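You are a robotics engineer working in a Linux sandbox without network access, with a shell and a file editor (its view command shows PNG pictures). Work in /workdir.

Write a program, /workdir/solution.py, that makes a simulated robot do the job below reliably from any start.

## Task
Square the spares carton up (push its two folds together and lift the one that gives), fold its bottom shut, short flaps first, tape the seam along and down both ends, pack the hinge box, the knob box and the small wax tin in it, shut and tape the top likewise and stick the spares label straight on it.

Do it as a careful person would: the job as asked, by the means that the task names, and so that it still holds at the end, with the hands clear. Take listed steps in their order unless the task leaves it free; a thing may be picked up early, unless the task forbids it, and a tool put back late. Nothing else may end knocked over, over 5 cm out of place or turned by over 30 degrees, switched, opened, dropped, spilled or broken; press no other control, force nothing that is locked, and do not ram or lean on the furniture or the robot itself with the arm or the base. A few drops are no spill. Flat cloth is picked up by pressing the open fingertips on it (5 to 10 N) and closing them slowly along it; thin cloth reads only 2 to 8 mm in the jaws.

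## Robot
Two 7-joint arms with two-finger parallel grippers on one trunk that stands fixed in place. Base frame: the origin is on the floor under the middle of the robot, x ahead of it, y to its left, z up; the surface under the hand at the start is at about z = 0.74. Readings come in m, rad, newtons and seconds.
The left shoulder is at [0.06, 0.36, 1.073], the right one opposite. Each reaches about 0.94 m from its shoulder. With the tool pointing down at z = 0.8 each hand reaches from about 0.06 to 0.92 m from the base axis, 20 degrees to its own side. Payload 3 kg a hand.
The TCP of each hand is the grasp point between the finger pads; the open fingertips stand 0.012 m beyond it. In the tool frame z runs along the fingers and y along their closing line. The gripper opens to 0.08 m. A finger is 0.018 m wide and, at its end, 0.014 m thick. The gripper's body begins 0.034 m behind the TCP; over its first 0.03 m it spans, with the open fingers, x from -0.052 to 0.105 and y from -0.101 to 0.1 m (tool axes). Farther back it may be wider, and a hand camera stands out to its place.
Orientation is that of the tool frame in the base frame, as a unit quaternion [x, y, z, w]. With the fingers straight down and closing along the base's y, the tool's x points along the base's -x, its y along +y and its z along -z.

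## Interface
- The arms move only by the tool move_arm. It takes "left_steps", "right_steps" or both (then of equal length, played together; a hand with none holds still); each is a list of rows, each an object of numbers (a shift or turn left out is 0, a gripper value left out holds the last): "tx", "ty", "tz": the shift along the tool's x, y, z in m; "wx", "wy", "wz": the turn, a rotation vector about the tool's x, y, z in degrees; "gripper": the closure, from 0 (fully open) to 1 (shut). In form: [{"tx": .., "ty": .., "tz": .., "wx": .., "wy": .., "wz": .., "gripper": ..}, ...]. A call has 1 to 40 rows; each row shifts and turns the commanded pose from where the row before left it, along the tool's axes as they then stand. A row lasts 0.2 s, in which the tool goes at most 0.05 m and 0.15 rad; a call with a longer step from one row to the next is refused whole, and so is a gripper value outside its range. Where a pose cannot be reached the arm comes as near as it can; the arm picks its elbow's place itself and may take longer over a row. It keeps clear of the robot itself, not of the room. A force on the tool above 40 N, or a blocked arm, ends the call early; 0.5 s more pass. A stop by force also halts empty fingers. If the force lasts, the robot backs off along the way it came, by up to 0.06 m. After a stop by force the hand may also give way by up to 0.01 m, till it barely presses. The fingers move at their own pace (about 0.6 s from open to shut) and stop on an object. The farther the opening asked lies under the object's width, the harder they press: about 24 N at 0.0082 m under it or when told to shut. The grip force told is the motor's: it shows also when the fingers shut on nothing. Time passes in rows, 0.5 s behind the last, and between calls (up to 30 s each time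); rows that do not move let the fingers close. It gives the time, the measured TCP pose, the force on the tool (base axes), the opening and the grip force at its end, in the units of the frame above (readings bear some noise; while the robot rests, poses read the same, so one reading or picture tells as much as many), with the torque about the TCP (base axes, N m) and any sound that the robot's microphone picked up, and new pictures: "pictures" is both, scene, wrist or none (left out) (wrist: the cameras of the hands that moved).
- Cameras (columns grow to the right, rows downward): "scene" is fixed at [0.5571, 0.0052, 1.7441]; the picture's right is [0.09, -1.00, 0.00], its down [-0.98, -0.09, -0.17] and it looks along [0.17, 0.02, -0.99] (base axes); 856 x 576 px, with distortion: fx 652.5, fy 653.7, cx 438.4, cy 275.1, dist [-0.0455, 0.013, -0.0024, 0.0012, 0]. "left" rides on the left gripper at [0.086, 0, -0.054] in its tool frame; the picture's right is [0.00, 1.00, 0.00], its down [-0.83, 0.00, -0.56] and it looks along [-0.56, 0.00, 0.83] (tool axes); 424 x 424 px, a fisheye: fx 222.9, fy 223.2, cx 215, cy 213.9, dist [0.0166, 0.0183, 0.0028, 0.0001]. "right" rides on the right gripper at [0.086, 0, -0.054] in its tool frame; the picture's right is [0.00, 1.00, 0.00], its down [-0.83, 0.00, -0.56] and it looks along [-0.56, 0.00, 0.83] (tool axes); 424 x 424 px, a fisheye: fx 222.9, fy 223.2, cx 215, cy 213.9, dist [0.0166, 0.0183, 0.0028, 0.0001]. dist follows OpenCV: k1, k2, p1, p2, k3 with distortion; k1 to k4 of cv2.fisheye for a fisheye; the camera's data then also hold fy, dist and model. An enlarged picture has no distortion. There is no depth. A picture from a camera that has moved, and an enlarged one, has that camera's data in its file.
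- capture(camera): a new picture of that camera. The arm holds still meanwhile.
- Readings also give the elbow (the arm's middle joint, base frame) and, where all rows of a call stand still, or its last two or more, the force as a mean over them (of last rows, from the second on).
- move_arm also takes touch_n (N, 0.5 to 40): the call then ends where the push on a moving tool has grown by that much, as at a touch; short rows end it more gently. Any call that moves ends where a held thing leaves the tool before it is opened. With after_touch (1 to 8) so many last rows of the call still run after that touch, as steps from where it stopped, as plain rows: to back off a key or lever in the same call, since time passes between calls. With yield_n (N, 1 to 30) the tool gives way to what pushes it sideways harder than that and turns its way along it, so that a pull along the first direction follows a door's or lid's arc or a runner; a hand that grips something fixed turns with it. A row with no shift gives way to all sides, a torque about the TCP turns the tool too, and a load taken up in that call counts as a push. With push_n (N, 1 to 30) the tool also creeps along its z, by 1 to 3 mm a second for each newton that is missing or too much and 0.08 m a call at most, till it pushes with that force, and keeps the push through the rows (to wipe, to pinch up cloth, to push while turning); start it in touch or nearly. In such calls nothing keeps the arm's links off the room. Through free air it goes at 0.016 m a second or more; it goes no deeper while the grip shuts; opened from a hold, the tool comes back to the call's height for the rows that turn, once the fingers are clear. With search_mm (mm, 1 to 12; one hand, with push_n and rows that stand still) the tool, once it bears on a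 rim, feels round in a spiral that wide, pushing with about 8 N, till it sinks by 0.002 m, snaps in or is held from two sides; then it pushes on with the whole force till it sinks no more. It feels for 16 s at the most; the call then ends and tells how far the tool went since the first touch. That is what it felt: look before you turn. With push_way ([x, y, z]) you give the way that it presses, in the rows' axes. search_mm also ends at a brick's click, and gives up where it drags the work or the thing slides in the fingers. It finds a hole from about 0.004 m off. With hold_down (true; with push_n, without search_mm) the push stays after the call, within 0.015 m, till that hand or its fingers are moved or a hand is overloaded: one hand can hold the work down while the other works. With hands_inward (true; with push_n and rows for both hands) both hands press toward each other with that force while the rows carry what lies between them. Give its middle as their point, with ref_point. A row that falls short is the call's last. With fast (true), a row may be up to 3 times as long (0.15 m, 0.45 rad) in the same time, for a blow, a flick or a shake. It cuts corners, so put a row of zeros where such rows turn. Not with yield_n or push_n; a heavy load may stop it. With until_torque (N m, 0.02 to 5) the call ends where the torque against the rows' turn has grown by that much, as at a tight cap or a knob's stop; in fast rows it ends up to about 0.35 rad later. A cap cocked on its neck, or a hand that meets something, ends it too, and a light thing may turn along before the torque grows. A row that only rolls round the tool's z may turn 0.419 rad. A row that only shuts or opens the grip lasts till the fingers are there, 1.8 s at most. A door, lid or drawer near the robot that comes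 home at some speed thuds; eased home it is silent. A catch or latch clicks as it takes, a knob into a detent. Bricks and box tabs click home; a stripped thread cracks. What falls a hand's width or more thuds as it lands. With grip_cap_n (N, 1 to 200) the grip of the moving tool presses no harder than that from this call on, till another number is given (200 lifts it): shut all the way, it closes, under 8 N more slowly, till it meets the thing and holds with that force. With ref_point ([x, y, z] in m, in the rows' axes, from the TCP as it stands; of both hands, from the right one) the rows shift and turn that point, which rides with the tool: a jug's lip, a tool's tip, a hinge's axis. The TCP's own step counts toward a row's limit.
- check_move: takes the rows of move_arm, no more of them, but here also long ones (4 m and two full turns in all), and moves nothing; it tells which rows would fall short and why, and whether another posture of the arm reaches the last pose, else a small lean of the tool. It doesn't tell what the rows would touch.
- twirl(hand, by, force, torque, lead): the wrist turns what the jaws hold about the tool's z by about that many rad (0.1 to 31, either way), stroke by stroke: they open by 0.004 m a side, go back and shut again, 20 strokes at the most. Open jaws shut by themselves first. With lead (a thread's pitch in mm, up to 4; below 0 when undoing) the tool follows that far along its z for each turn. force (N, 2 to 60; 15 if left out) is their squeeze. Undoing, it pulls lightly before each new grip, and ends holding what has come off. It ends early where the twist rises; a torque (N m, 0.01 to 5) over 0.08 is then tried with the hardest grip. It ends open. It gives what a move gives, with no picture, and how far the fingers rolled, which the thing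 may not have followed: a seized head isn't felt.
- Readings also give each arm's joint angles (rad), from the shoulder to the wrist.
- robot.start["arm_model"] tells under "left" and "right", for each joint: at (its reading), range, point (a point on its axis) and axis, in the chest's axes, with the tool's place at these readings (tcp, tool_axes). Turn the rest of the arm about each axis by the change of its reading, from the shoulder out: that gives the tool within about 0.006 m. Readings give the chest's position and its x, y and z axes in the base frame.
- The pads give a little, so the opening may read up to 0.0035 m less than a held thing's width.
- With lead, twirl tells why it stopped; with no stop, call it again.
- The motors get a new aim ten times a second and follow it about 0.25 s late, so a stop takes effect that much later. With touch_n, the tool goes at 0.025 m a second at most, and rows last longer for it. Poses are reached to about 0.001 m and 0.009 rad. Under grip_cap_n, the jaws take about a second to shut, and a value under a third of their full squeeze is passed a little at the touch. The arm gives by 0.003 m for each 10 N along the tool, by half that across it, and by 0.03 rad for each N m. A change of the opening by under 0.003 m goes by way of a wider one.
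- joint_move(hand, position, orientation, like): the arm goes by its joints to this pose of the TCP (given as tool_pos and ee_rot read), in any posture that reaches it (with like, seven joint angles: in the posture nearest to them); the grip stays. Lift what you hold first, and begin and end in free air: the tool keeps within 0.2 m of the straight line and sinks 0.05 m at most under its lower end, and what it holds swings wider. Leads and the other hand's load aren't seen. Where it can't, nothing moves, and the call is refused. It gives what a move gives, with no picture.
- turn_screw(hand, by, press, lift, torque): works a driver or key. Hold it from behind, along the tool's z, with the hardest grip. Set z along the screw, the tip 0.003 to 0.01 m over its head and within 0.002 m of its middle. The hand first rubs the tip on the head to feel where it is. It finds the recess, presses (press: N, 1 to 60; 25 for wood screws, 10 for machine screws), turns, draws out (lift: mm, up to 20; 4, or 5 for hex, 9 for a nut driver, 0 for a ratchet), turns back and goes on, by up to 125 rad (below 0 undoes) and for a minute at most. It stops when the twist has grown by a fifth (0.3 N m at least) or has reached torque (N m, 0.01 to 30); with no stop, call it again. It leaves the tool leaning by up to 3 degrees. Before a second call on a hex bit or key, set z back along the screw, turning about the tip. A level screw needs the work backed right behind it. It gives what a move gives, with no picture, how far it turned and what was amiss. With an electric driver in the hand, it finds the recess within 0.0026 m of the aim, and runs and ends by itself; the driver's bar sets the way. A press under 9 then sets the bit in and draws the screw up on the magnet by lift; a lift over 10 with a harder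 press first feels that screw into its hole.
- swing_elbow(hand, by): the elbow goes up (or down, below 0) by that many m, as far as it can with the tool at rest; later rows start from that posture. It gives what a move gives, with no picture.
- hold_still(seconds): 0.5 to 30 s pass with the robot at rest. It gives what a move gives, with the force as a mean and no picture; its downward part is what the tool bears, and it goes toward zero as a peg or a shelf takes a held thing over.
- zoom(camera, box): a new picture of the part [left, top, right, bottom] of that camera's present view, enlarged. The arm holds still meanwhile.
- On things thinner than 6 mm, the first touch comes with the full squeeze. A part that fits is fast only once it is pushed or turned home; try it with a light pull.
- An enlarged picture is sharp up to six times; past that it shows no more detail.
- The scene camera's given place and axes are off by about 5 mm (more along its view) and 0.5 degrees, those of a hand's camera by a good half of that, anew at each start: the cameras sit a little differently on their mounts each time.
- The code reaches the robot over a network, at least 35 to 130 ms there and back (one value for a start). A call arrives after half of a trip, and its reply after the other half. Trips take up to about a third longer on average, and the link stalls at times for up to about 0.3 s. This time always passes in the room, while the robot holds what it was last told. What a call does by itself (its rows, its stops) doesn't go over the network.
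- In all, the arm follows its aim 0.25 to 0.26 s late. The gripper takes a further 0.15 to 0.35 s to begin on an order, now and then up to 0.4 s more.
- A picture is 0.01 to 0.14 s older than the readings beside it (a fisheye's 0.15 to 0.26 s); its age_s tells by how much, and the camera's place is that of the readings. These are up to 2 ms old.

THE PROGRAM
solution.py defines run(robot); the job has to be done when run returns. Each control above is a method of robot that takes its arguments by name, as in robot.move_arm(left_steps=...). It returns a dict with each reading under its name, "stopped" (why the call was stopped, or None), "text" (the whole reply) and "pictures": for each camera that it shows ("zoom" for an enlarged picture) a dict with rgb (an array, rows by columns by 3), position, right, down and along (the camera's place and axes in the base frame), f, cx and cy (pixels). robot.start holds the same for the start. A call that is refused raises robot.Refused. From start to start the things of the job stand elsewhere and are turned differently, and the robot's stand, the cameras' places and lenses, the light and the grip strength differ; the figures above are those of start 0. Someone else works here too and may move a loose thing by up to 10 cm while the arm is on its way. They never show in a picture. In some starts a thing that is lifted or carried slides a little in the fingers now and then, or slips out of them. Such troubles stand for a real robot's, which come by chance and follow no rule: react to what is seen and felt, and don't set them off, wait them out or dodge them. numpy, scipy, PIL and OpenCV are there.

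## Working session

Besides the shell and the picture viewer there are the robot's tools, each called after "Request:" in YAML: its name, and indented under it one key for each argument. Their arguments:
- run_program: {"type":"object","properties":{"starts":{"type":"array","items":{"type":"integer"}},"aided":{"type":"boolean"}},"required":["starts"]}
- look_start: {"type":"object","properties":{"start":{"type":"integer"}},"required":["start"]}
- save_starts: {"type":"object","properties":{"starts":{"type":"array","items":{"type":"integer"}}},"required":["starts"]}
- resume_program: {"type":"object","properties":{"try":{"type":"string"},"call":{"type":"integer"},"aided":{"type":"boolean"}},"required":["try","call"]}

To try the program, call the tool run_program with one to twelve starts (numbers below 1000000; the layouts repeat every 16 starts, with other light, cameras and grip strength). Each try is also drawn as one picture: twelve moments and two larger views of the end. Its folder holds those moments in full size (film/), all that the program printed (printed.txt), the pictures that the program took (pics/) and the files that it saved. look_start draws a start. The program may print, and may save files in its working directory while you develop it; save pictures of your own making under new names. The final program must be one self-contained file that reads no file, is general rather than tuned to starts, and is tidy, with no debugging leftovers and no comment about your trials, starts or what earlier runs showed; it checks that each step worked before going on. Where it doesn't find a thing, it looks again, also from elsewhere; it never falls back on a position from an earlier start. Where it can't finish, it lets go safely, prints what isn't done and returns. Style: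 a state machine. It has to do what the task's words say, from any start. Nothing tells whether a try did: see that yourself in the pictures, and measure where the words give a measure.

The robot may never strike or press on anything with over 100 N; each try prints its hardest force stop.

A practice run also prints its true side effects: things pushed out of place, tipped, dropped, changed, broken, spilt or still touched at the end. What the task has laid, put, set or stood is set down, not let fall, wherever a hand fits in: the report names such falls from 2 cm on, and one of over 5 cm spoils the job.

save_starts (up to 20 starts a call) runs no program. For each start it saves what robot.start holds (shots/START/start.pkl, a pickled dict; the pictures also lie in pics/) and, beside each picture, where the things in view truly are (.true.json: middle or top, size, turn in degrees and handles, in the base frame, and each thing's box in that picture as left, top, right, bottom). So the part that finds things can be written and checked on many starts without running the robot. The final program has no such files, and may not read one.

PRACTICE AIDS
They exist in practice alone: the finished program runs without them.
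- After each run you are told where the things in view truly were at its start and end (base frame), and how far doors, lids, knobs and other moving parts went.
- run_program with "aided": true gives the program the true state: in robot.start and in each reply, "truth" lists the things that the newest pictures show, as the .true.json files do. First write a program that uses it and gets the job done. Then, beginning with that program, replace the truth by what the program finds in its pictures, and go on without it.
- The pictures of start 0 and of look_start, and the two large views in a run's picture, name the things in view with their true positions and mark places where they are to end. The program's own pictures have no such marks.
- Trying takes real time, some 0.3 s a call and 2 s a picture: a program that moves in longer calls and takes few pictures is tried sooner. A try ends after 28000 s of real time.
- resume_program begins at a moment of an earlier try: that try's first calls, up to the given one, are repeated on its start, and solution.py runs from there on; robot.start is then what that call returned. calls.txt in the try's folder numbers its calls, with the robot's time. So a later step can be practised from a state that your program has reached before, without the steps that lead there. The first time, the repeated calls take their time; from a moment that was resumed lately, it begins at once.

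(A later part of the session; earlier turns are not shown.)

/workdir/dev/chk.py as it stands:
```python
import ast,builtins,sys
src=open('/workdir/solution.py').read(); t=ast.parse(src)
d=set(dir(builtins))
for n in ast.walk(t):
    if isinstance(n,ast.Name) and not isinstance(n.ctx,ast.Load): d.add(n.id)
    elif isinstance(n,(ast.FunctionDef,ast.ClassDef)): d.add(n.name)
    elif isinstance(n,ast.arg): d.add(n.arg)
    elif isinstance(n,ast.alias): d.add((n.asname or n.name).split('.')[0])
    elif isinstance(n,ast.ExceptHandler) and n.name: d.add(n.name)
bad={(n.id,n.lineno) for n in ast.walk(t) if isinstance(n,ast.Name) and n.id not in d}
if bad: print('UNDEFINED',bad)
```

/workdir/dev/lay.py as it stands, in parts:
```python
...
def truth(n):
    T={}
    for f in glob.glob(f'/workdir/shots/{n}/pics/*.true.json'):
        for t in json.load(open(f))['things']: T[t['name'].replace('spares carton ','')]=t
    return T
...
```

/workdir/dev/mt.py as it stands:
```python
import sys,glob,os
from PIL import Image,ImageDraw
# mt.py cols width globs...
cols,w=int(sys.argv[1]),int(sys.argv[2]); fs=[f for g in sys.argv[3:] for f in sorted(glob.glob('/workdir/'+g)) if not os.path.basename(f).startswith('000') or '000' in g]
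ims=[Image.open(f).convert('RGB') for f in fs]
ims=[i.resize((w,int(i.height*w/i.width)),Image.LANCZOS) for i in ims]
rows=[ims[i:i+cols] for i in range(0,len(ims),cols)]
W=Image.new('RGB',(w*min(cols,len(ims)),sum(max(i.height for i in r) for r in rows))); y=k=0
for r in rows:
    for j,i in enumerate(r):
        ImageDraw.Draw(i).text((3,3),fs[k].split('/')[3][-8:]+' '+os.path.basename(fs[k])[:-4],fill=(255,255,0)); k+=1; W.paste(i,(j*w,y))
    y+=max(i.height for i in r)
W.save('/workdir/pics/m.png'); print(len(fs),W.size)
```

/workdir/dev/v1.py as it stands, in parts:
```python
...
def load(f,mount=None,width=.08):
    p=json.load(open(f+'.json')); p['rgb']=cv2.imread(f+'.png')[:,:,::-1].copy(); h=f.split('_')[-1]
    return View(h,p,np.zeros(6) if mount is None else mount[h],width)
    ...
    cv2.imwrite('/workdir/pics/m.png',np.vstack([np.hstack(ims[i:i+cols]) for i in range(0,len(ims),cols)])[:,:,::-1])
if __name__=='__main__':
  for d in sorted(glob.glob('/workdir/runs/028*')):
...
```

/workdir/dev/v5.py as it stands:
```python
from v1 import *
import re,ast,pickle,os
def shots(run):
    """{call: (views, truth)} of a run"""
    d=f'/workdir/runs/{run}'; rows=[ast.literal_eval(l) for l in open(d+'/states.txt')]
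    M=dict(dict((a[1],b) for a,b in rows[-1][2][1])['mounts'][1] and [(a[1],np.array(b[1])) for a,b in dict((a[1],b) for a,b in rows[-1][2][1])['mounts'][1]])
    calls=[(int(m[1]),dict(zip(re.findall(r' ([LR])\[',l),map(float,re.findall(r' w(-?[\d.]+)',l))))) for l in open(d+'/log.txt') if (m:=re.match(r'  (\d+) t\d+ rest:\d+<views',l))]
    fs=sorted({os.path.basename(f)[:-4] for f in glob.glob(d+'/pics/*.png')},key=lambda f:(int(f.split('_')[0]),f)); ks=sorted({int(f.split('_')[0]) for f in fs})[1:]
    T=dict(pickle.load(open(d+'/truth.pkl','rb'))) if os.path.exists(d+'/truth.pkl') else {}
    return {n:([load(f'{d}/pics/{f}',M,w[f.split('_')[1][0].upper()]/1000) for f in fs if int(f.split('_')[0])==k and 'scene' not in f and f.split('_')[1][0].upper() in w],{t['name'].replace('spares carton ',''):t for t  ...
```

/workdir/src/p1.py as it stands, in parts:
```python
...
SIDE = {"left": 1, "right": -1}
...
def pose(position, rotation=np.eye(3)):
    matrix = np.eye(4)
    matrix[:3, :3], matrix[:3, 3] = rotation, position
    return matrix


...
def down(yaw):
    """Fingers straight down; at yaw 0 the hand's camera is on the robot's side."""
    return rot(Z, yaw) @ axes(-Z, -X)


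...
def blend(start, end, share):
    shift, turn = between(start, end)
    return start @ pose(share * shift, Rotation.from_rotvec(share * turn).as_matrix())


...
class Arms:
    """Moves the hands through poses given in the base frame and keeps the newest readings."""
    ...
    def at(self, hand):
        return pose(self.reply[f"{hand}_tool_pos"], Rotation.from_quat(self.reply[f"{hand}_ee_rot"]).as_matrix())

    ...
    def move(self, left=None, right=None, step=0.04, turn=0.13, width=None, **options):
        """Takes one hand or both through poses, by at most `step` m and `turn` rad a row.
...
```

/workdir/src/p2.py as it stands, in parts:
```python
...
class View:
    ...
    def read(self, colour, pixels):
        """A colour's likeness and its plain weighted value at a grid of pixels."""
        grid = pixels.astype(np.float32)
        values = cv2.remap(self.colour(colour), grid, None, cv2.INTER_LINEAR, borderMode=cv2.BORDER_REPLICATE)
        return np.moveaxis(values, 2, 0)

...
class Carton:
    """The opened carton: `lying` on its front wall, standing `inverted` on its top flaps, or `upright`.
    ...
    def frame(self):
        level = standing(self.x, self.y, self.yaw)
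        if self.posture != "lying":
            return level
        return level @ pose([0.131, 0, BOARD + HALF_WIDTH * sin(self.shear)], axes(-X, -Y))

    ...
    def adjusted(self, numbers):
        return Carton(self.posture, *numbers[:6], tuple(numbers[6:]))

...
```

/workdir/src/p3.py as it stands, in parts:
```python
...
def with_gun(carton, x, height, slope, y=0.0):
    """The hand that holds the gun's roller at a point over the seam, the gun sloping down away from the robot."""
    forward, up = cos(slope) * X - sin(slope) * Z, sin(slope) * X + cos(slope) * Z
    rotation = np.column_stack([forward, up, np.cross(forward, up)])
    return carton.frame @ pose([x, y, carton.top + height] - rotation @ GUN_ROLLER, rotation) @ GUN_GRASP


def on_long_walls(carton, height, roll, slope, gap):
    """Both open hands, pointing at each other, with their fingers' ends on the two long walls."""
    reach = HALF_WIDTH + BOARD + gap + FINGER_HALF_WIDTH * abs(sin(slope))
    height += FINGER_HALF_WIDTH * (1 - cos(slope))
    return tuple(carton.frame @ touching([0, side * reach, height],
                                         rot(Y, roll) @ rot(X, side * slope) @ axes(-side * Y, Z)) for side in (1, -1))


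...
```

Request:
resume_program:
  try: "030_start9"
  call: 146

```text
start 9: the program ran to its end; ended at 328 s after 4 calls; force stops 0; side effects: sp gun is still touched; picture: runs/034_start9/film.png
truly, at the start (base frame, m): spares carton middle [0.7, 0.1, 0.742], turned -90.0 degrees; hinge box middle [0.903, 0.249, 0.755], turned -41.0 degrees; spares carton inside top [0.655, 0.1, 0.823], turned -90.0 degrees; knob box middle [0.549, 0.271, 0.758], turned -90.0 degrees; small wax tin middle [0.906, 0.088, 0.757], turned 51.0 degrees; spares label middle [0.815, -0.3, 0.815], turned -90.0 degrees; spares carton back bottom flap middle [0.609, -0.06, 0.751], turned to 0.0 degrees (shut 90.0, open 0.0); spares carton back wall middle [0.7, -0.06, 0.751], turned to 178.0 degrees (shut 90.0, open 0.0); spares carton back top flap middle [0.791, -0.06, 0.751], turned to 0.0 degrees (shut 90.0, open 0.0); red tape gun middle [0.635, -0.366, 0.769], turned 82.0 degrees; spares carton front bottom flap middle [0.609, 0.1, 0.742], turned to 0.0 degrees (shut 90.0, open 0.0); label feeder middle [0.841, -0.3, 0.777], turned -90.0 degrees; spares carton left bottom flap middle [0.613, 0.13, 0.748], turned to 0.0 degrees (shut 90.0, open 0.0); spares carton left wall middle [0.7, 0.13, 0.748], turned to 2.0 degrees (shut 90.0, open 0.0); spares carton front top flap middle [0.791, 0.1, 0.742], turned to 0.0 degrees (shut 90.0, open 0.0); spares carton left top flap middle [0.787, 0.13, 0.748], turned to 0.0 degrees (shut 90.0, open 0.0)
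truly, at the end (base frame, m): spares carton middle [0.641, -0.077, 0.871], turned -1.0 degrees; hinge box middle [0.824, 0.354, 0.755], turned -33.0 degrees; spares carton inside top [0.642, 0.005, 0.916], turned -1.0 degrees; knob box middle [0.569, 0.355, 0.758], turned -80.0 degrees; small wax tin middle [0.67, 0.379, 0.757], turned 70.0 degrees; spares label middle [0.815, -0.3, 0.815], turned -90.0 degrees; red tape gun middle [0.468, -0.115, 1.142], turned -1.0 degrees; spares carton left bottom flap middle [0.571, 0.006, 0.918], turned to 90.0 degrees (shut 90.0, open 0.0); spares carton front bottom flap middle [0.641, -0.036, 0.922], turned to 90.2 degrees (shut 90.0, open 0.0); spares carton left wall middle [0.531, 0.007, 0.871], turned to 89.3 degrees (shut 90.0, open 0.0); spares carton back bottom flap middle [0.644, 0.046, 0.922], turned to 90.3 degrees (shut 90.0, open 0.0); spares carton right bottom flap middle [0.714, 0.005, 0.918], turned to 90.0 degrees (shut 90.0, open 0.0); spares carton left top flap middle [0.53, 0.007, 0.784], turned to -1.3 degrees (shut 90.0, open 0.0); spares carton back wall middle [0.644, 0.087, 0.871], turned to 90.7 degrees (shut 90.0, open 0.0); spares carton right wall middle [0.754, 0.004, 0.871], turned to 89.3 degrees (shut 90.0, open 0.0)
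truly, parts that move: spares carton back bottom flap turns from 90 (shut) to 0 (open) degrees: 0 at the start, 0 to 90.3 on the way, 90.3 at the end; spares carton back wall turns from 90 (shut) to 0 (open) degrees: 178 at the start, 90.7 to 178 on the way, 90.7 at the end; spares carton back top flap turns from 90 (shut) to 0 (open) degrees: 0 at the start, 0 to 2.2 on the way, 2.2 at the end; spares carton front bottom flap turns from 90 (shut) to 0 (open) degrees: 0 at the start, 0 to 90.2 on the way, 90.2 at the end; spares carton left bottom flap turns from 90 (shut) to 0 (open) degrees: 0 at the start, 0 to 90 on the way, 90 at the end; spares carton left wall turns from 90 (shut) to 0 (open) degrees: 2 at the start, 2 to 89.3 on the way, 89.3 at the end; spares carton front top flap turns from 90 (shut) to 0 (open) degrees: 0 at the start, 0 to 0 on the way, 0 at the end; spares carton left top flap turns from 90 (shut) to 0 (open) degrees: 0 at the start, -1.3 to 0 on the way, -1.3 at the end
the left hand fell short of its aim
```

```bash
cd /workdir; python3 dev/mt.py 2 600 'runs/034_start9/pics/*left.png'
```

```text
2 (1200, 600)
```

View /workdir/pics/m.png

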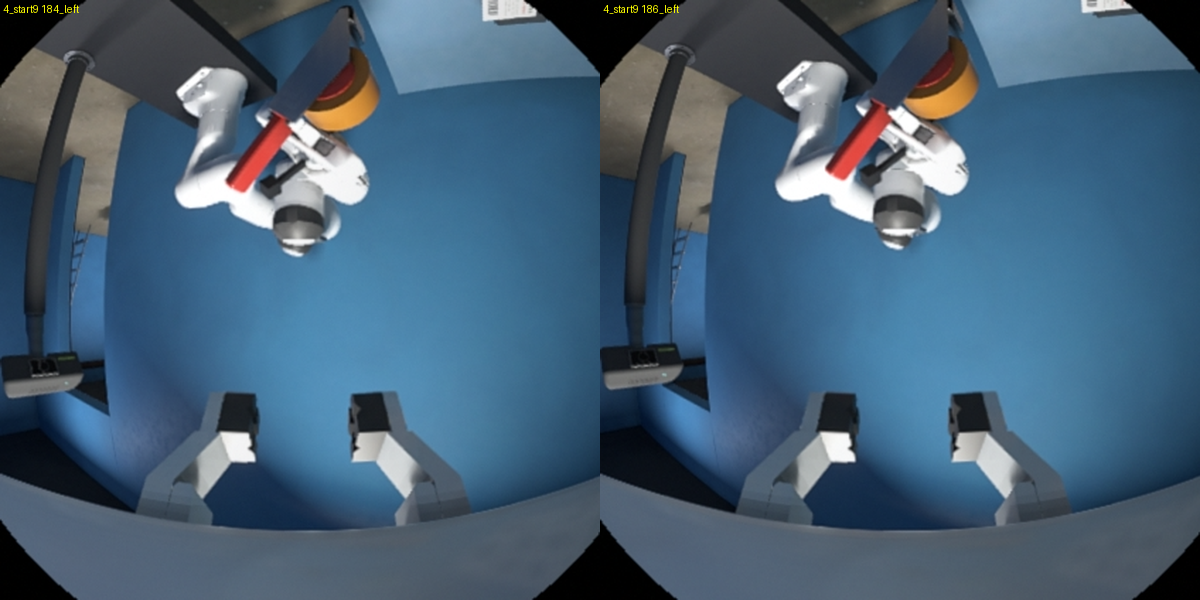

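```bash
cd /workdir
cat src/p1.py src/p2.py src/p3.py > solution.py; cat >> solution.py <<'E'
import pickle
def run(robot):
    a=Arms(robot); log=[]; c=Carton('inverted',.64,0,0)
    def rec(tag): r=a.reply; log.append((tag,r['time'],{h:(a.at(h),r[h+'_joint angles'],r[h+'_elbow']) for h in SIDE},r['stopped'],r['text'][-200:])); pickle.dump(log,open('j.pkl','wb'))
    def go(tag,up,n=1,**w):
        s={h:a.at(h) for h in w}
        for i in range(n):
            try: a.move(**{h:blend(s[h],T,(i+1)/n) for h,T in w.items()})
            except Setback as e: pass
            rec(tag)
            if up:
                for h in w:
                    if abs(a.reply[h+'_elbow'][1])>.42: a.reply=robot.swing_elbow(hand=h,by=.3); rec(tag+' swing '+h)
    for up in (0,1):
        rest=pose([.62,-.3,1.03],down(0)); go('rest',up,right=rest,left=pose([.55,.36,1.1],down(-50)))
        g=lambda *k: with_gun(c,*k)
        go('g45',up,4,right=g(.145,.06,45,-.2)); go('g92',up,2,right=g(.145,.04,92)); go('g55',up,2,right=g(-.02,.007,55)); go('g22',up,2,right=g(-.119,-.053,22))
        go('cut',up,right=g(-.12,-.053,56)); go('out',up,right=g(-.15,.06,55)); go('back',up,3,right=rest)
        B=lambda P: dict(left=P[0],right=P[1])
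        go('pre',up,**B([c.frame@pose([0,.17*s,.3],down(-90*s)) for s in (1,-1)]))
        go('w',up,3,**B(on_long_walls(c,.2,-180,-38,.04))); go('lvl',up,2,**B(on_long_walls(c,.2,-180,0,.04)))
        for r in (-135,-90,-45,0): go(f'roll{r}',up,**B(on_long_walls(c,.2,r,0,.04)))
        go('dn',up,**B(on_long_walls(c,.1,0,24,.04))); go('off',up,2,**B([c.frame@pose([0,.22*s,.3],down(70*s)) for s in (1,-1)]))
        go('sb',up,**B([pose([.55,.36*s,1.1],down(-50*s)) for s in (1,-1)]))
E
python3 dev/chk.py
```

```text
(no output)
```

Request:
run_program:
  starts: [9]
  aided: true

```text
start 9: the program ran to its end; ended at 120 s after 62 calls; force stops 0; side effects: none; picture: runs/035_start9/film.png
truly, at the start (base frame, m): spares carton middle [0.7, 0.1, 0.742], turned -90.0 degrees; hinge box middle [0.903, 0.249, 0.755], turned -41.0 degrees; spares carton inside top [0.655, 0.1, 0.823], turned -90.0 degrees; knob box middle [0.549, 0.271, 0.758], turned -90.0 degrees; small wax tin middle [0.906, 0.088, 0.757], turned 51.0 degrees; spares label middle [0.815, -0.3, 0.815], turned -90.0 degrees; spares carton back bottom flap middle [0.609, -0.06, 0.751], turned to 0.0 degrees (shut 90.0, open 0.0); spares carton back wall middle [0.7, -0.06, 0.751], turned to 178.0 degrees (shut 90.0, open 0.0); spares carton back top flap middle [0.791, -0.06, 0.751], turned to 0.0 degrees (shut 90.0, open 0.0); red tape gun middle [0.635, -0.366, 0.769], turned 82.0 degrees; spares carton front bottom flap middle [0.609, 0.1, 0.742], turned to 0.0 degrees (shut 90.0, open 0.0); label feeder middle [0.841, -0.3, 0.777], turned -90.0 degrees; spares carton left bottom flap middle [0.613, 0.13, 0.748], turned to 0.0 degrees (shut 90.0, open 0.0);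 spares carton left wall middle [0.7, 0.13, 0.748], turned to 2.0 degrees (shut 90.0, open 0.0); spares carton front top flap middle [0.791, 0.1, 0.742], turned to 0.0 degrees (shut 90.0, open 0.0); spares carton left top flap middle [0.787, 0.13, 0.748], turned to 0.0 degrees (shut 90.0, open 0.0)
truly, at the end (base frame, m): hinge box middle [0.903, 0.249, 0.755], turned -41.0 degrees; spares carton inside top [0.655, 0.1, 0.823], turned -90.0 degrees; knob box middle [0.549, 0.271, 0.758], turned -90.0 degrees; small wax tin middle [0.906, 0.088, 0.757], turned 51.0 degrees; spares label middle [0.815, -0.3, 0.815], turned -90.0 degrees; red tape gun middle [0.635, -0.366, 0.769], turned 82.0 degrees; spares carton left bottom flap middle [0.613, 0.13, 0.748], turned to 0.0 degrees (shut 90.0, open 0.0); label feeder middle [0.841, -0.3, 0.777], turned -90.0 degrees; spares carton left wall middle [0.7, 0.13, 0.748], turned to 2.0 degrees (shut 90.0, open 0.0); spares carton front bottom flap middle [0.609, 0.1, 0.742], turned to 0.0 degrees (shut 90.0, open 0.0)
truly, parts that move: spares carton back bottom flap turns from 90 (shut) to 0 (open) degrees: 0 at the start, 0 to 0 on the way, 0 at the end; spares carton back wall turns from 90 (shut) to 0 (open) degrees: 178 at the start, 178 to 178 on the way, 178 at the end; spares carton back top flap turns from 90 (shut) to 0 (open) degrees: 0 at the start, 0 to 0 on the way, 0 at the end; spares carton front bottom flap turns from 90 (shut) to 0 (open) degrees: 0 at the start, 0 to 0 on the way, 0 at the end; spares carton left bottom flap turns from 90 (shut) to 0 (open) degrees: 0 at the start, 0 to 0 on the way, 0 at the end; spares carton left wall turns from 90 (shut) to 0 (open) degrees: 2 at the start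, 2 to 2 on the way, 2 at the end; spares carton front top flap turns from 90 (shut) to 0 (open) degrees: 0 at the start, 0 to 0 on the way, 0 at the end; spares carton left top flap turns from 90 (shut) to 0 (open) degrees: 0 at the start, 0 to 0 on the way, 0 at the end
```

```bash
cd /workdir; python3 - <<'E'
import pickle,numpy as np
np.set_printoptions(precision=2,suppress=True,linewidth=200)
L=pickle.load(open('runs/035_start9/j.pkl','rb'))
for tag,t,d,st,tx in L:
    h='left' if 'left' in tag else 'right'
    print(tag[:11],'%.0f'%t,' '.join('%.1f'%x for x in d[h][1]),'|',' '.join('%.2f'%x for x in d[h][2][1:]),'STOP' if st else '')
print([x[4] for x in L if 'swing' in x[0]][0])
E
```

```text
rest 2 0.1 0.1 -0.0 2.1 0.0 1.0 0.1 | -0.35 1.38 
g45 4 0.1 0.2 -0.0 1.9 0.4 1.2 0.0 | -0.35 1.37 
g45 6 -0.0 0.3 -0.0 1.8 0.8 1.4 0.0 | -0.37 1.35 
g45 8 -0.1 0.3 0.0 1.7 1.1 1.6 0.1 | -0.38 1.34 
g45 9 -0.2 0.4 0.1 1.8 1.5 1.6 0.2 | -0.38 1.34 
g92 11 -0.0 0.6 0.2 1.5 1.5 1.4 0.7 | -0.35 1.29 
g92 12 0.1 1.0 0.2 0.9 1.5 1.3 1.3 | -0.30 1.18 
g55 14 0.1 0.5 0.2 1.7 1.7 1.3 0.6 | -0.33 1.32 
g55 16 0.1 0.1 0.3 2.2 1.8 1.3 0.1 | -0.33 1.37 
g22 18 0.1 0.1 0.3 2.5 1.9 1.3 -0.4 | -0.33 1.38 
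g22 19 0.1 0.1 0.3 2.7 2.0 1.4 -0.9 | -0.32 1.38 
cut 21 0.1 0.0 0.3 2.5 1.9 1.3 -0.0 | -0.33 1.38 
out 23 0.1 -0.3 0.3 2.6 1.9 1.3 0.2 | -0.34 1.40 
back 25 -0.0 -0.2 0.2 2.3 1.2 1.3 0.2 | -0.34 1.40 
back 27 -0.1 -0.0 0.2 2.1 0.6 1.2 0.2 | -0.35 1.39 
back 29 -0.1 0.1 0.2 2.1 -0.0 1.0 0.1 | -0.35 1.38 
pre 32 -0.0 0.2 0.4 1.9 -0.1 1.1 -1.2 | -0.33 1.36 
w 34 -0.1 0.2 0.4 2.0 0.3 0.9 -1.5 | -0.34 1.36 
w 35 -0.2 0.3 0.5 2.0 0.6 0.8 -1.8 | -0.36 1.35 
w 37 -0.4 0.4 0.6 2.0 1.0 0.8 -2.1 | -0.38 1.33 
lvl 38 -0.5 0.6 0.7 2.0 1.2 1.0 -2.4 | -0.42 1.31 
lvl 40 -0.6 0.8 0.7 1.9 1.3 1.2 -2.5 | -0.46 1.26 
roll-135 42 -0.6 0.7 0.7 2.0 1.3 1.2 -1.7 | -0.45 1.27 
roll-90 44 -0.5 0.7 0.6 1.9 1.3 1.2 -1.0 | -0.45 1.27 
roll-45 46 -0.5 0.7 0.6 1.9 1.4 1.3 -0.2 | -0.44 1.27 
roll0 49 -0.5 0.7 0.6 1.9 1.4 1.3 0.6 | -0.43 1.27 
dn 50 -0.3 0.7 0.4 1.9 1.2 1.0 0.7 | -0.40 1.27 
off 52 -0.1 0.4 0.3 2.0 0.7 0.9 1.1 | -0.35 1.34 
off 54 0.1 0.2 0.1 1.9 -0.0 1.0 1.5 | -0.34 1.37 
sb 58 -0.0 -0.2 0.0 2.2 0.0 1.1 -0.9 | -0.36 1.40 
rest 61 0.0 0.1 0.1 2.1 -0.0 1.0 0.1 | -0.35 1.38 
g45 63 -0.0 0.2 0.1 1.9 0.4 1.2 0.0 | -0.36 1.37 
g45 65 -0.1 0.3 0.1 1.8 0.7 1.4 0.1 | -0.37 1.36 
g45 66 -0.2 0.3 0.1 1.7 1.1 1.5 0.1 | -0.38 1.34 
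g45 68 -0.3 0.4 0.2 1.8 1.5 1.6 0.2 | -0.39 1.34 
g92 70 -0.1 0.6 0.3 1.5 1.5 1.4 0.7 | -0.36 1.29 
g92 71 0.1 1.0 0.3 0.9 1.4 1.3 1.3 | -0.31 1.19 
g55 73 -0.0 0.5 0.4 1.7 1.6 1.2 0.6 | -0.34 1.32 
g55 75 -0.1 0.1 0.4 2.2 1.8 1.3 0.1 | -0.33 1.38 
g22 76 -0.0 0.1 0.4 2.5 1.9 1.3 -0.4 | -0.33 1.38 
g22 78 0.0 0.1 0.5 2.7 2.0 1.4 -0.9 | -0.32 1.38 
cut 80 -0.0 0.0 0.4 2.5 1.9 1.3 -0.0 | -0.32 1.39 
out 82 0.0 -0.3 0.4 2.6 2.0 1.3 0.2 | -0.33 1.40 
back 84 -0.1 -0.2 0.3 2.3 1.2 1.3 0.2 | -0.33 1.40 
back 86 -0.2 -0.0 0.3 2.1 0.6 1.2 0.1 | -0.35 1.39 
back 88 -0.2 0.1 0.3 2.1 -0.0 1.0 0.1 | -0.36 1.38 
pre 91 -0.2 0.2 0.5 1.9 -0.1 1.1 -1.2 | -0.34 1.36 
w 93 -0.3 0.3 0.6 2.0 0.2 0.9 -1.4 | -0.36 1.36 
w 94 -0.4 0.3 0.7 2.0 0.5 0.8 -1.7 | -0.38 1.35 
w 96 -0.6 0.5 0.8 2.0 0.8 0.8 -2.0 | -0.42 1.33 
lvl 97 -0.7 0.7 0.9 2.0 1.0 0.9 -2.3 | -0.46 1.29 
lvl swing r 99 -0.4 0.5 0.5 2.0 1.2 1.1 -2.4 | -0.40 1.31 
lvl 100 -0.5 0.7 0.6 1.9 1.4 1.3 -2.5 | -0.43 1.27 
lvl swing r 101 -0.4 0.7 0.5 1.9 1.4 1.3 -2.5 | -0.42 1.28 
roll-135 104 -0.4 0.7 0.4 1.9 1.4 1.3 -1.8 | -0.42 1.28 
roll-90 106 -0.3 0.7 0.4 1.9 1.4 1.4 -1.0 | -0.41 1.28 
roll-45 108 -0.3 0.7 0.4 1.9 1.4 1.4 -0.2 | -0.41 1.28 
roll0 110 -0.3 0.6 0.4 1.9 1.4 1.4 0.6 | -0.41 1.28 
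dn 112 -0.1 0.7 0.3 1.9 1.3 1.0 0.6 | -0.38 1.27 
off 114 0.1 0.3 0.1 2.0 0.7 0.9 1.1 | -0.34 1.34 
off 116 0.2 0.2 0.0 1.9 -0.0 1.0 1.5 | -0.33 1.37 
sb 120 0.1 -0.2 -0.1 2.2 -0.0 1.1 -0.9 | -0.37 1.40 
2791, -0.4045, 1.3119]
right hand out of reach, approached as far as the arm can: row 1
chest position: [-0.0001, 0.0003, 1.0728]
chest axes: [[1.0, 0.0, 0.0], [0.0, 1.0, -0.0001], [0.0, 0.0001, 1.0]]
```

```bash
cd /workdir/dev; cat > v6.py <<'E'
from v5 import *
def tru(T,post):
    W=[T.get(k) for k in('spares carton','back wall','left wall','right wall')]
    for a,b in ((0,1),(2,3)):
        if W[a] and W[b]: return (np.array(W[a]['centre'])+W[b]['centre'])[:2]/2
def cases(run):
    S=shots(run); L=open(f'/workdir/runs/{run}/log.txt').read().split('STATE '); rows=[ast.literal_eval(l) for l in open(f'/workdir/runs/{run}/states.txt')]
    for r in rows:
        c=dict((a[1],b) for a,b in r[2][1])['carton']
        if c[0]=='C' and r[0] in S and len(S[r[0]][0])==2: yield r[0],Carton(c[1],0,0,0).adjusted(c[2]),*S[r[0]]
if __name__=='__main__':
  base=COLOURS['card']
  alts=[base,(lambda r,g,b:(r-b+.3)/.75+.6*np.clip(5-b,0,1),(1,0,-1)),(lambda r,g,b:(r-b+.35)/.6+.5*np.clip(5-b,0,1),(1,0,-1))]
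  for run in ('030_start3','030_start9'):
    for n,c,V,T in cases(run):
        t=tru(T,c.posture); o=f'{n} {c.posture[:3]}'
        for a in alts:
            COLOURS['card']=a
            for v in V: v.maps={}
            f,s=replace(c,x=c.x+.012,y=c.y-.012,yaw=c.yaw+3).fit(V); o+=f' | {s:.2f} {(np.array([f.x,f.y])-t)*1000 if t is not None else ""} {f.yaw:.1f} {f.shear:.1f} f{f.front:.0f} b{f.back:.0f}'
        k='top' if c.posture=='upright' else 'bottom'
        print(o,'| T',T.get('spares carton',{}).get('yaw'),T.get('left wall',{}).get('now'),*[T.get(f'{w} {k} flap',{}).get('now') for w in('front','back')])
E
python3 v6.py
```

```text
38 lyi | 0.91 [-1.6 -2.4] -0.3 56.8 f-10 b-1 | 0.86 [-1.5 -2.5] -0.4 56.9 f-9 b-1 | 0.91 [-1.5 -2.4] -0.3 56.8 f-9 b-1 | T -90.0 56.1 0.1 0.0
46 inv | 0.87 [2.2 0. ] -99.1 55.3 f-1 b-8 | 0.87 [2.2 0. ] -99.1 55.3 f-1 b-8 | 0.87 [2.2 0. ] -99.1 55.3 f-1 b-8 | T -99.0 54.7 0.1 -8.6
51 inv | 0.69 [-0.4  0.4] -100.0 86.3 f-0 b-11 | 0.78 [-0.5  1.1] -100.0 85.9 f-0 b-12 | 0.82 [-0.6  0.9] -100.0 85.8 f-0 b-12 | T -100.0 87.0 -1.4 -8.7
59 inv | 0.63 [-1.1  1.4] -0.8 87.6 f-4 b-13 | 0.83 [-1.6 -1.6] -0.6 87.4 f-2 b-17 | 0.83 [-1.6 -1.6] -0.6 87.4 f-2 b-17 | T 0.0 87.4 -0.0 -8.7
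64 inv | 0.69 [-1.4 -0.5] -1.5 86.7 f-5 b-29 | 0.83 [-1.7 -1.5] -1.5 86.6 f-4 b-30 | 0.83 [-1.8 -1.5] -1.5 86.6 f-4 b-30 | T -1.0 86.5 -2.2 -29.8
75 inv | 0.66 [-1.3  0.7] -2.2 89.8 f42 b42 | 0.87 [-1.7 -0.2] -2.3 89.8 f43 b42 | 0.89 [-1.7 -0. ] -2.3 89.8 f43 b42 | T -2.0 89.3 44.1 42.3
114 inv | 0.66 [-0.8 -1. ] -1.8 89.6 f85 b86 | 0.78 [-1.  -0.9] -1.9 89.8 f85 b86 | 0.81 [-1.  -1.2] -2.3 90.2 f86 b85 | T -2.0 89.6 90.3 90.3
128 upr | 0.53 [-0.9 -0.5] -2.6 90.7 f-3 b-1 | 0.89 [-1.6 -0.6] -2.7 90.6 f-2 b-1 | 0.90 [-1.6 -0.6] -2.7 90.6 f-3 b-1 | T 178.0 89.6 0.8 1.2
133 upr | 0.61 [-1.6  0.6] -3.7 91.6 f-5 b-30 | 0.84 [-1.9 -0.5] -3.1 90.8 f-4 b-30 | 0.85 [-1.9 -0.5] -3.1 90.8 f-4 b-30 | T 178.0 89.6 -1.4 -29.2
169 upr | 0.46 [-0.7  1.1] -6.6 91.7 f-6 b-30 | 0.70 [-1.5  0.2] -6.0 90.4 f-4 b-30 | 0.71 [-1.4  0.2] -5.9 90.4 f-5 b-30 | T 175.0 89.6 -1.3 -29.1
182 upr | 0.49 [-1.2  1.8] -6.6 91.4 f-6 b-29 | 0.73 [-1.8  0.3] -6.1 90.5 f-4 b-30 | 0.73 [-1.8  0.3] -6.1 90.4 f-4 b-30 | T 175.0 89.6 -1.3 -29.1
190 upr | 0.63 [-0.3  0. ] -89.1 89.9 f-0 b-30 | 0.82 [-0.6 -0.7] -89.0 90.2 f0 b-32 | 0.84 [-0.6 -0.7] -89.1 90.1 f0 b-31 | T 91.0 89.6 -0.1 -29.1
195 upr | 0.68 [-0.1 -1.1] -88.9 90.4 f0 b-30 | 0.86 [-0.3 -0.9] -88.9 90.3 f0 b-31 | 0.87 [-0.3 -0.9] -88.9 90.2 f0 b-31 | T 91.0 89.6 -0.1 -29.1
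203 upr | 0.62 [-0.7  0.9] -0.3 90.4 f-2 b-27 | 0.80 [-0.9  0.4] -0.4 90.4 f-1 b-27 | 0.81 [-0.9  0.4] -0.3 90.3 f-1 b-27 | T 180.0 89.6 0.0 -29.1
214 upr | 0.58 [-0.7 -2.3] -0.3 90.2 f44 b42 | 0.91 [-1.2 -1.2] -0.5 90.4 f43 b42 | 0.92 [-1.2 -1.2] -0.5 90.4 f43 b42 | T 180.0 89.6 43.9 42.7
252 upr | 0.58 [-0.9 -1.2] -0.1 90.0 f86 b86 | 0.82 [-1.1 -1. ] -0.4 90.2 f86 b86 | 0.83 [-1.1 -1. ] -0.4 90.2 f86 b86 | T 180.0 89.6 90.2 90.3
78 lyi | 0.90 [ 0.3 -0.9] -1.4 57.2 f-3 b-0 | 0.88 [ 0.3 -0.9] -1.5 57.2 f-3 b-0 | 0.90 [ 0.3 -0.9] -1.5 57.2 f-3 b-0 | T -91.0 57.0 0.1 0.0
86 inv | 0.82 [2.9 2.3] -92.0 52.1 f-2 b-8 | 0.84 [3.  2.4] -92.0 52.1 f-2 b-8 | 0.85 [2.9 2.4] -92.0 52.1 f-2 b-8 | T -92.0 51.2 0.1 -8.5
91 inv | 0.63 [1.6 0.7] -92.9 88.5 f-2 b-12 | 0.77 [1.2 2.1] -93.0 87.1 f-1 b-13 | 0.77 [1.1 2. ] -93.0 87.0 f-1 b-13 | T -93.0 87.3 -1.2 -10.8
99 inv | 0.61 [0.6 4. ] -0.5 87.7 f-6 b-9 | 0.87 [0.1 0.8] -0.2 87.5 f-3 b-12 | 0.87 [0.1 0.8] -0.2 87.5 f-3 b-12 | T 0.0 87.3 -0.2 -10.8
104 inv | 0.67 [0.2 2.6] -0.7 86.9 f-7 b-29 | 0.84 [-0.2  0.9] -0.5 86.5 f-5 b-30 | 0.84 [-0.2  0.9] -0.5 86.5 f-5 b-30 | T -1.0 86.5 -2.5 -29.7
115 inv | 0.64 [-0.1  1.9] -1.5 89.4 f42 b43 | 0.89 [-0.7  1. ] -1.5 89.3 f43 b42 | 0.90 [-0.7  1. ] -1.5 89.3 f43 b42 | T -1.0 89.1 43.9 42.9
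```

```bash
cd /workdir; python3 dev/mt.py 4 330 'runs/030_start3/pics/310_right.png' 'runs/030_start3/pics/312_right.png' 'runs/030_start3/pics/315_left.png' 'runs/030_start3/pics/317_left.png' 'runs/030_start3/pics/319_left.png' 'runs/030_start3/pics/321_left.png' 'runs/030_start3/pics/323_left.png' 'runs/030_start3/pics/323_right.png'; python3 - <<'E'
import pickle
T=pickle.load(open('runs/030_start3/truth.pkl','rb'))
for n,t in T[-8:]: print(n,[ {k:v for k,v in x.items() if k not in('name','box')} for x in t if x['name']=='spares label'])
E
```

```text
8 (1320, 660)
255 [{'centre': [0.815, -0.4, 0.815], 'size': [0.076, 0.114, 0.0], 'yaw': -90.0, 'tilt': 0, 'foot_top_z': [0.814, 0.816]}]
263 [{'centre': [0.797, -0.4, 0.847], 'size': [0.076, 0.114, 0.0], 'yaw': -90.0, 'tilt': 59, 'foot_top_z': [0.815, 0.879]}]
265 [{'centre': [0.737, -0.401, 0.94], 'size': [0.076, 0.114, 0.0], 'yaw': -90.0, 'tilt': 67, 'foot_top_z': [0.888, 0.992]}]
268 [{'centre': [0.662, -0.092, 0.918], 'size': [0.076, 0.114, 0.0], 'yaw': -90.0, 'tilt': 55, 'foot_top_z': [0.873, 0.964]}]
270 [{'centre': [0.663, -0.09, 0.9], 'size': [0.076, 0.114, 0.0], 'yaw': -90.0, 'tilt': 55, 'foot_top_z': [0.854, 0.945]}]
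272 [{'centre': [0.65, -0.091, 0.888], 'size': [0.076, 0.114, 0.0], 'yaw': -91.0, 'tilt': 51, 'foot_top_z': [0.844, 0.931]}]
274 [{'centre': [0.645, -0.091, 0.875], 'size': [0.076, 0.114, 0.0], 'yaw': -90.0, 'tilt': 33, 'foot_top_z': [0.844, 0.906]}]
276 [{'centre': [0.636, -0.091, 0.862], 'size': [0.076, 0.114, 0.0], 'yaw': -91.0, 'tilt': 9, 'foot_top_z': [0.845, 0.88]}]
```

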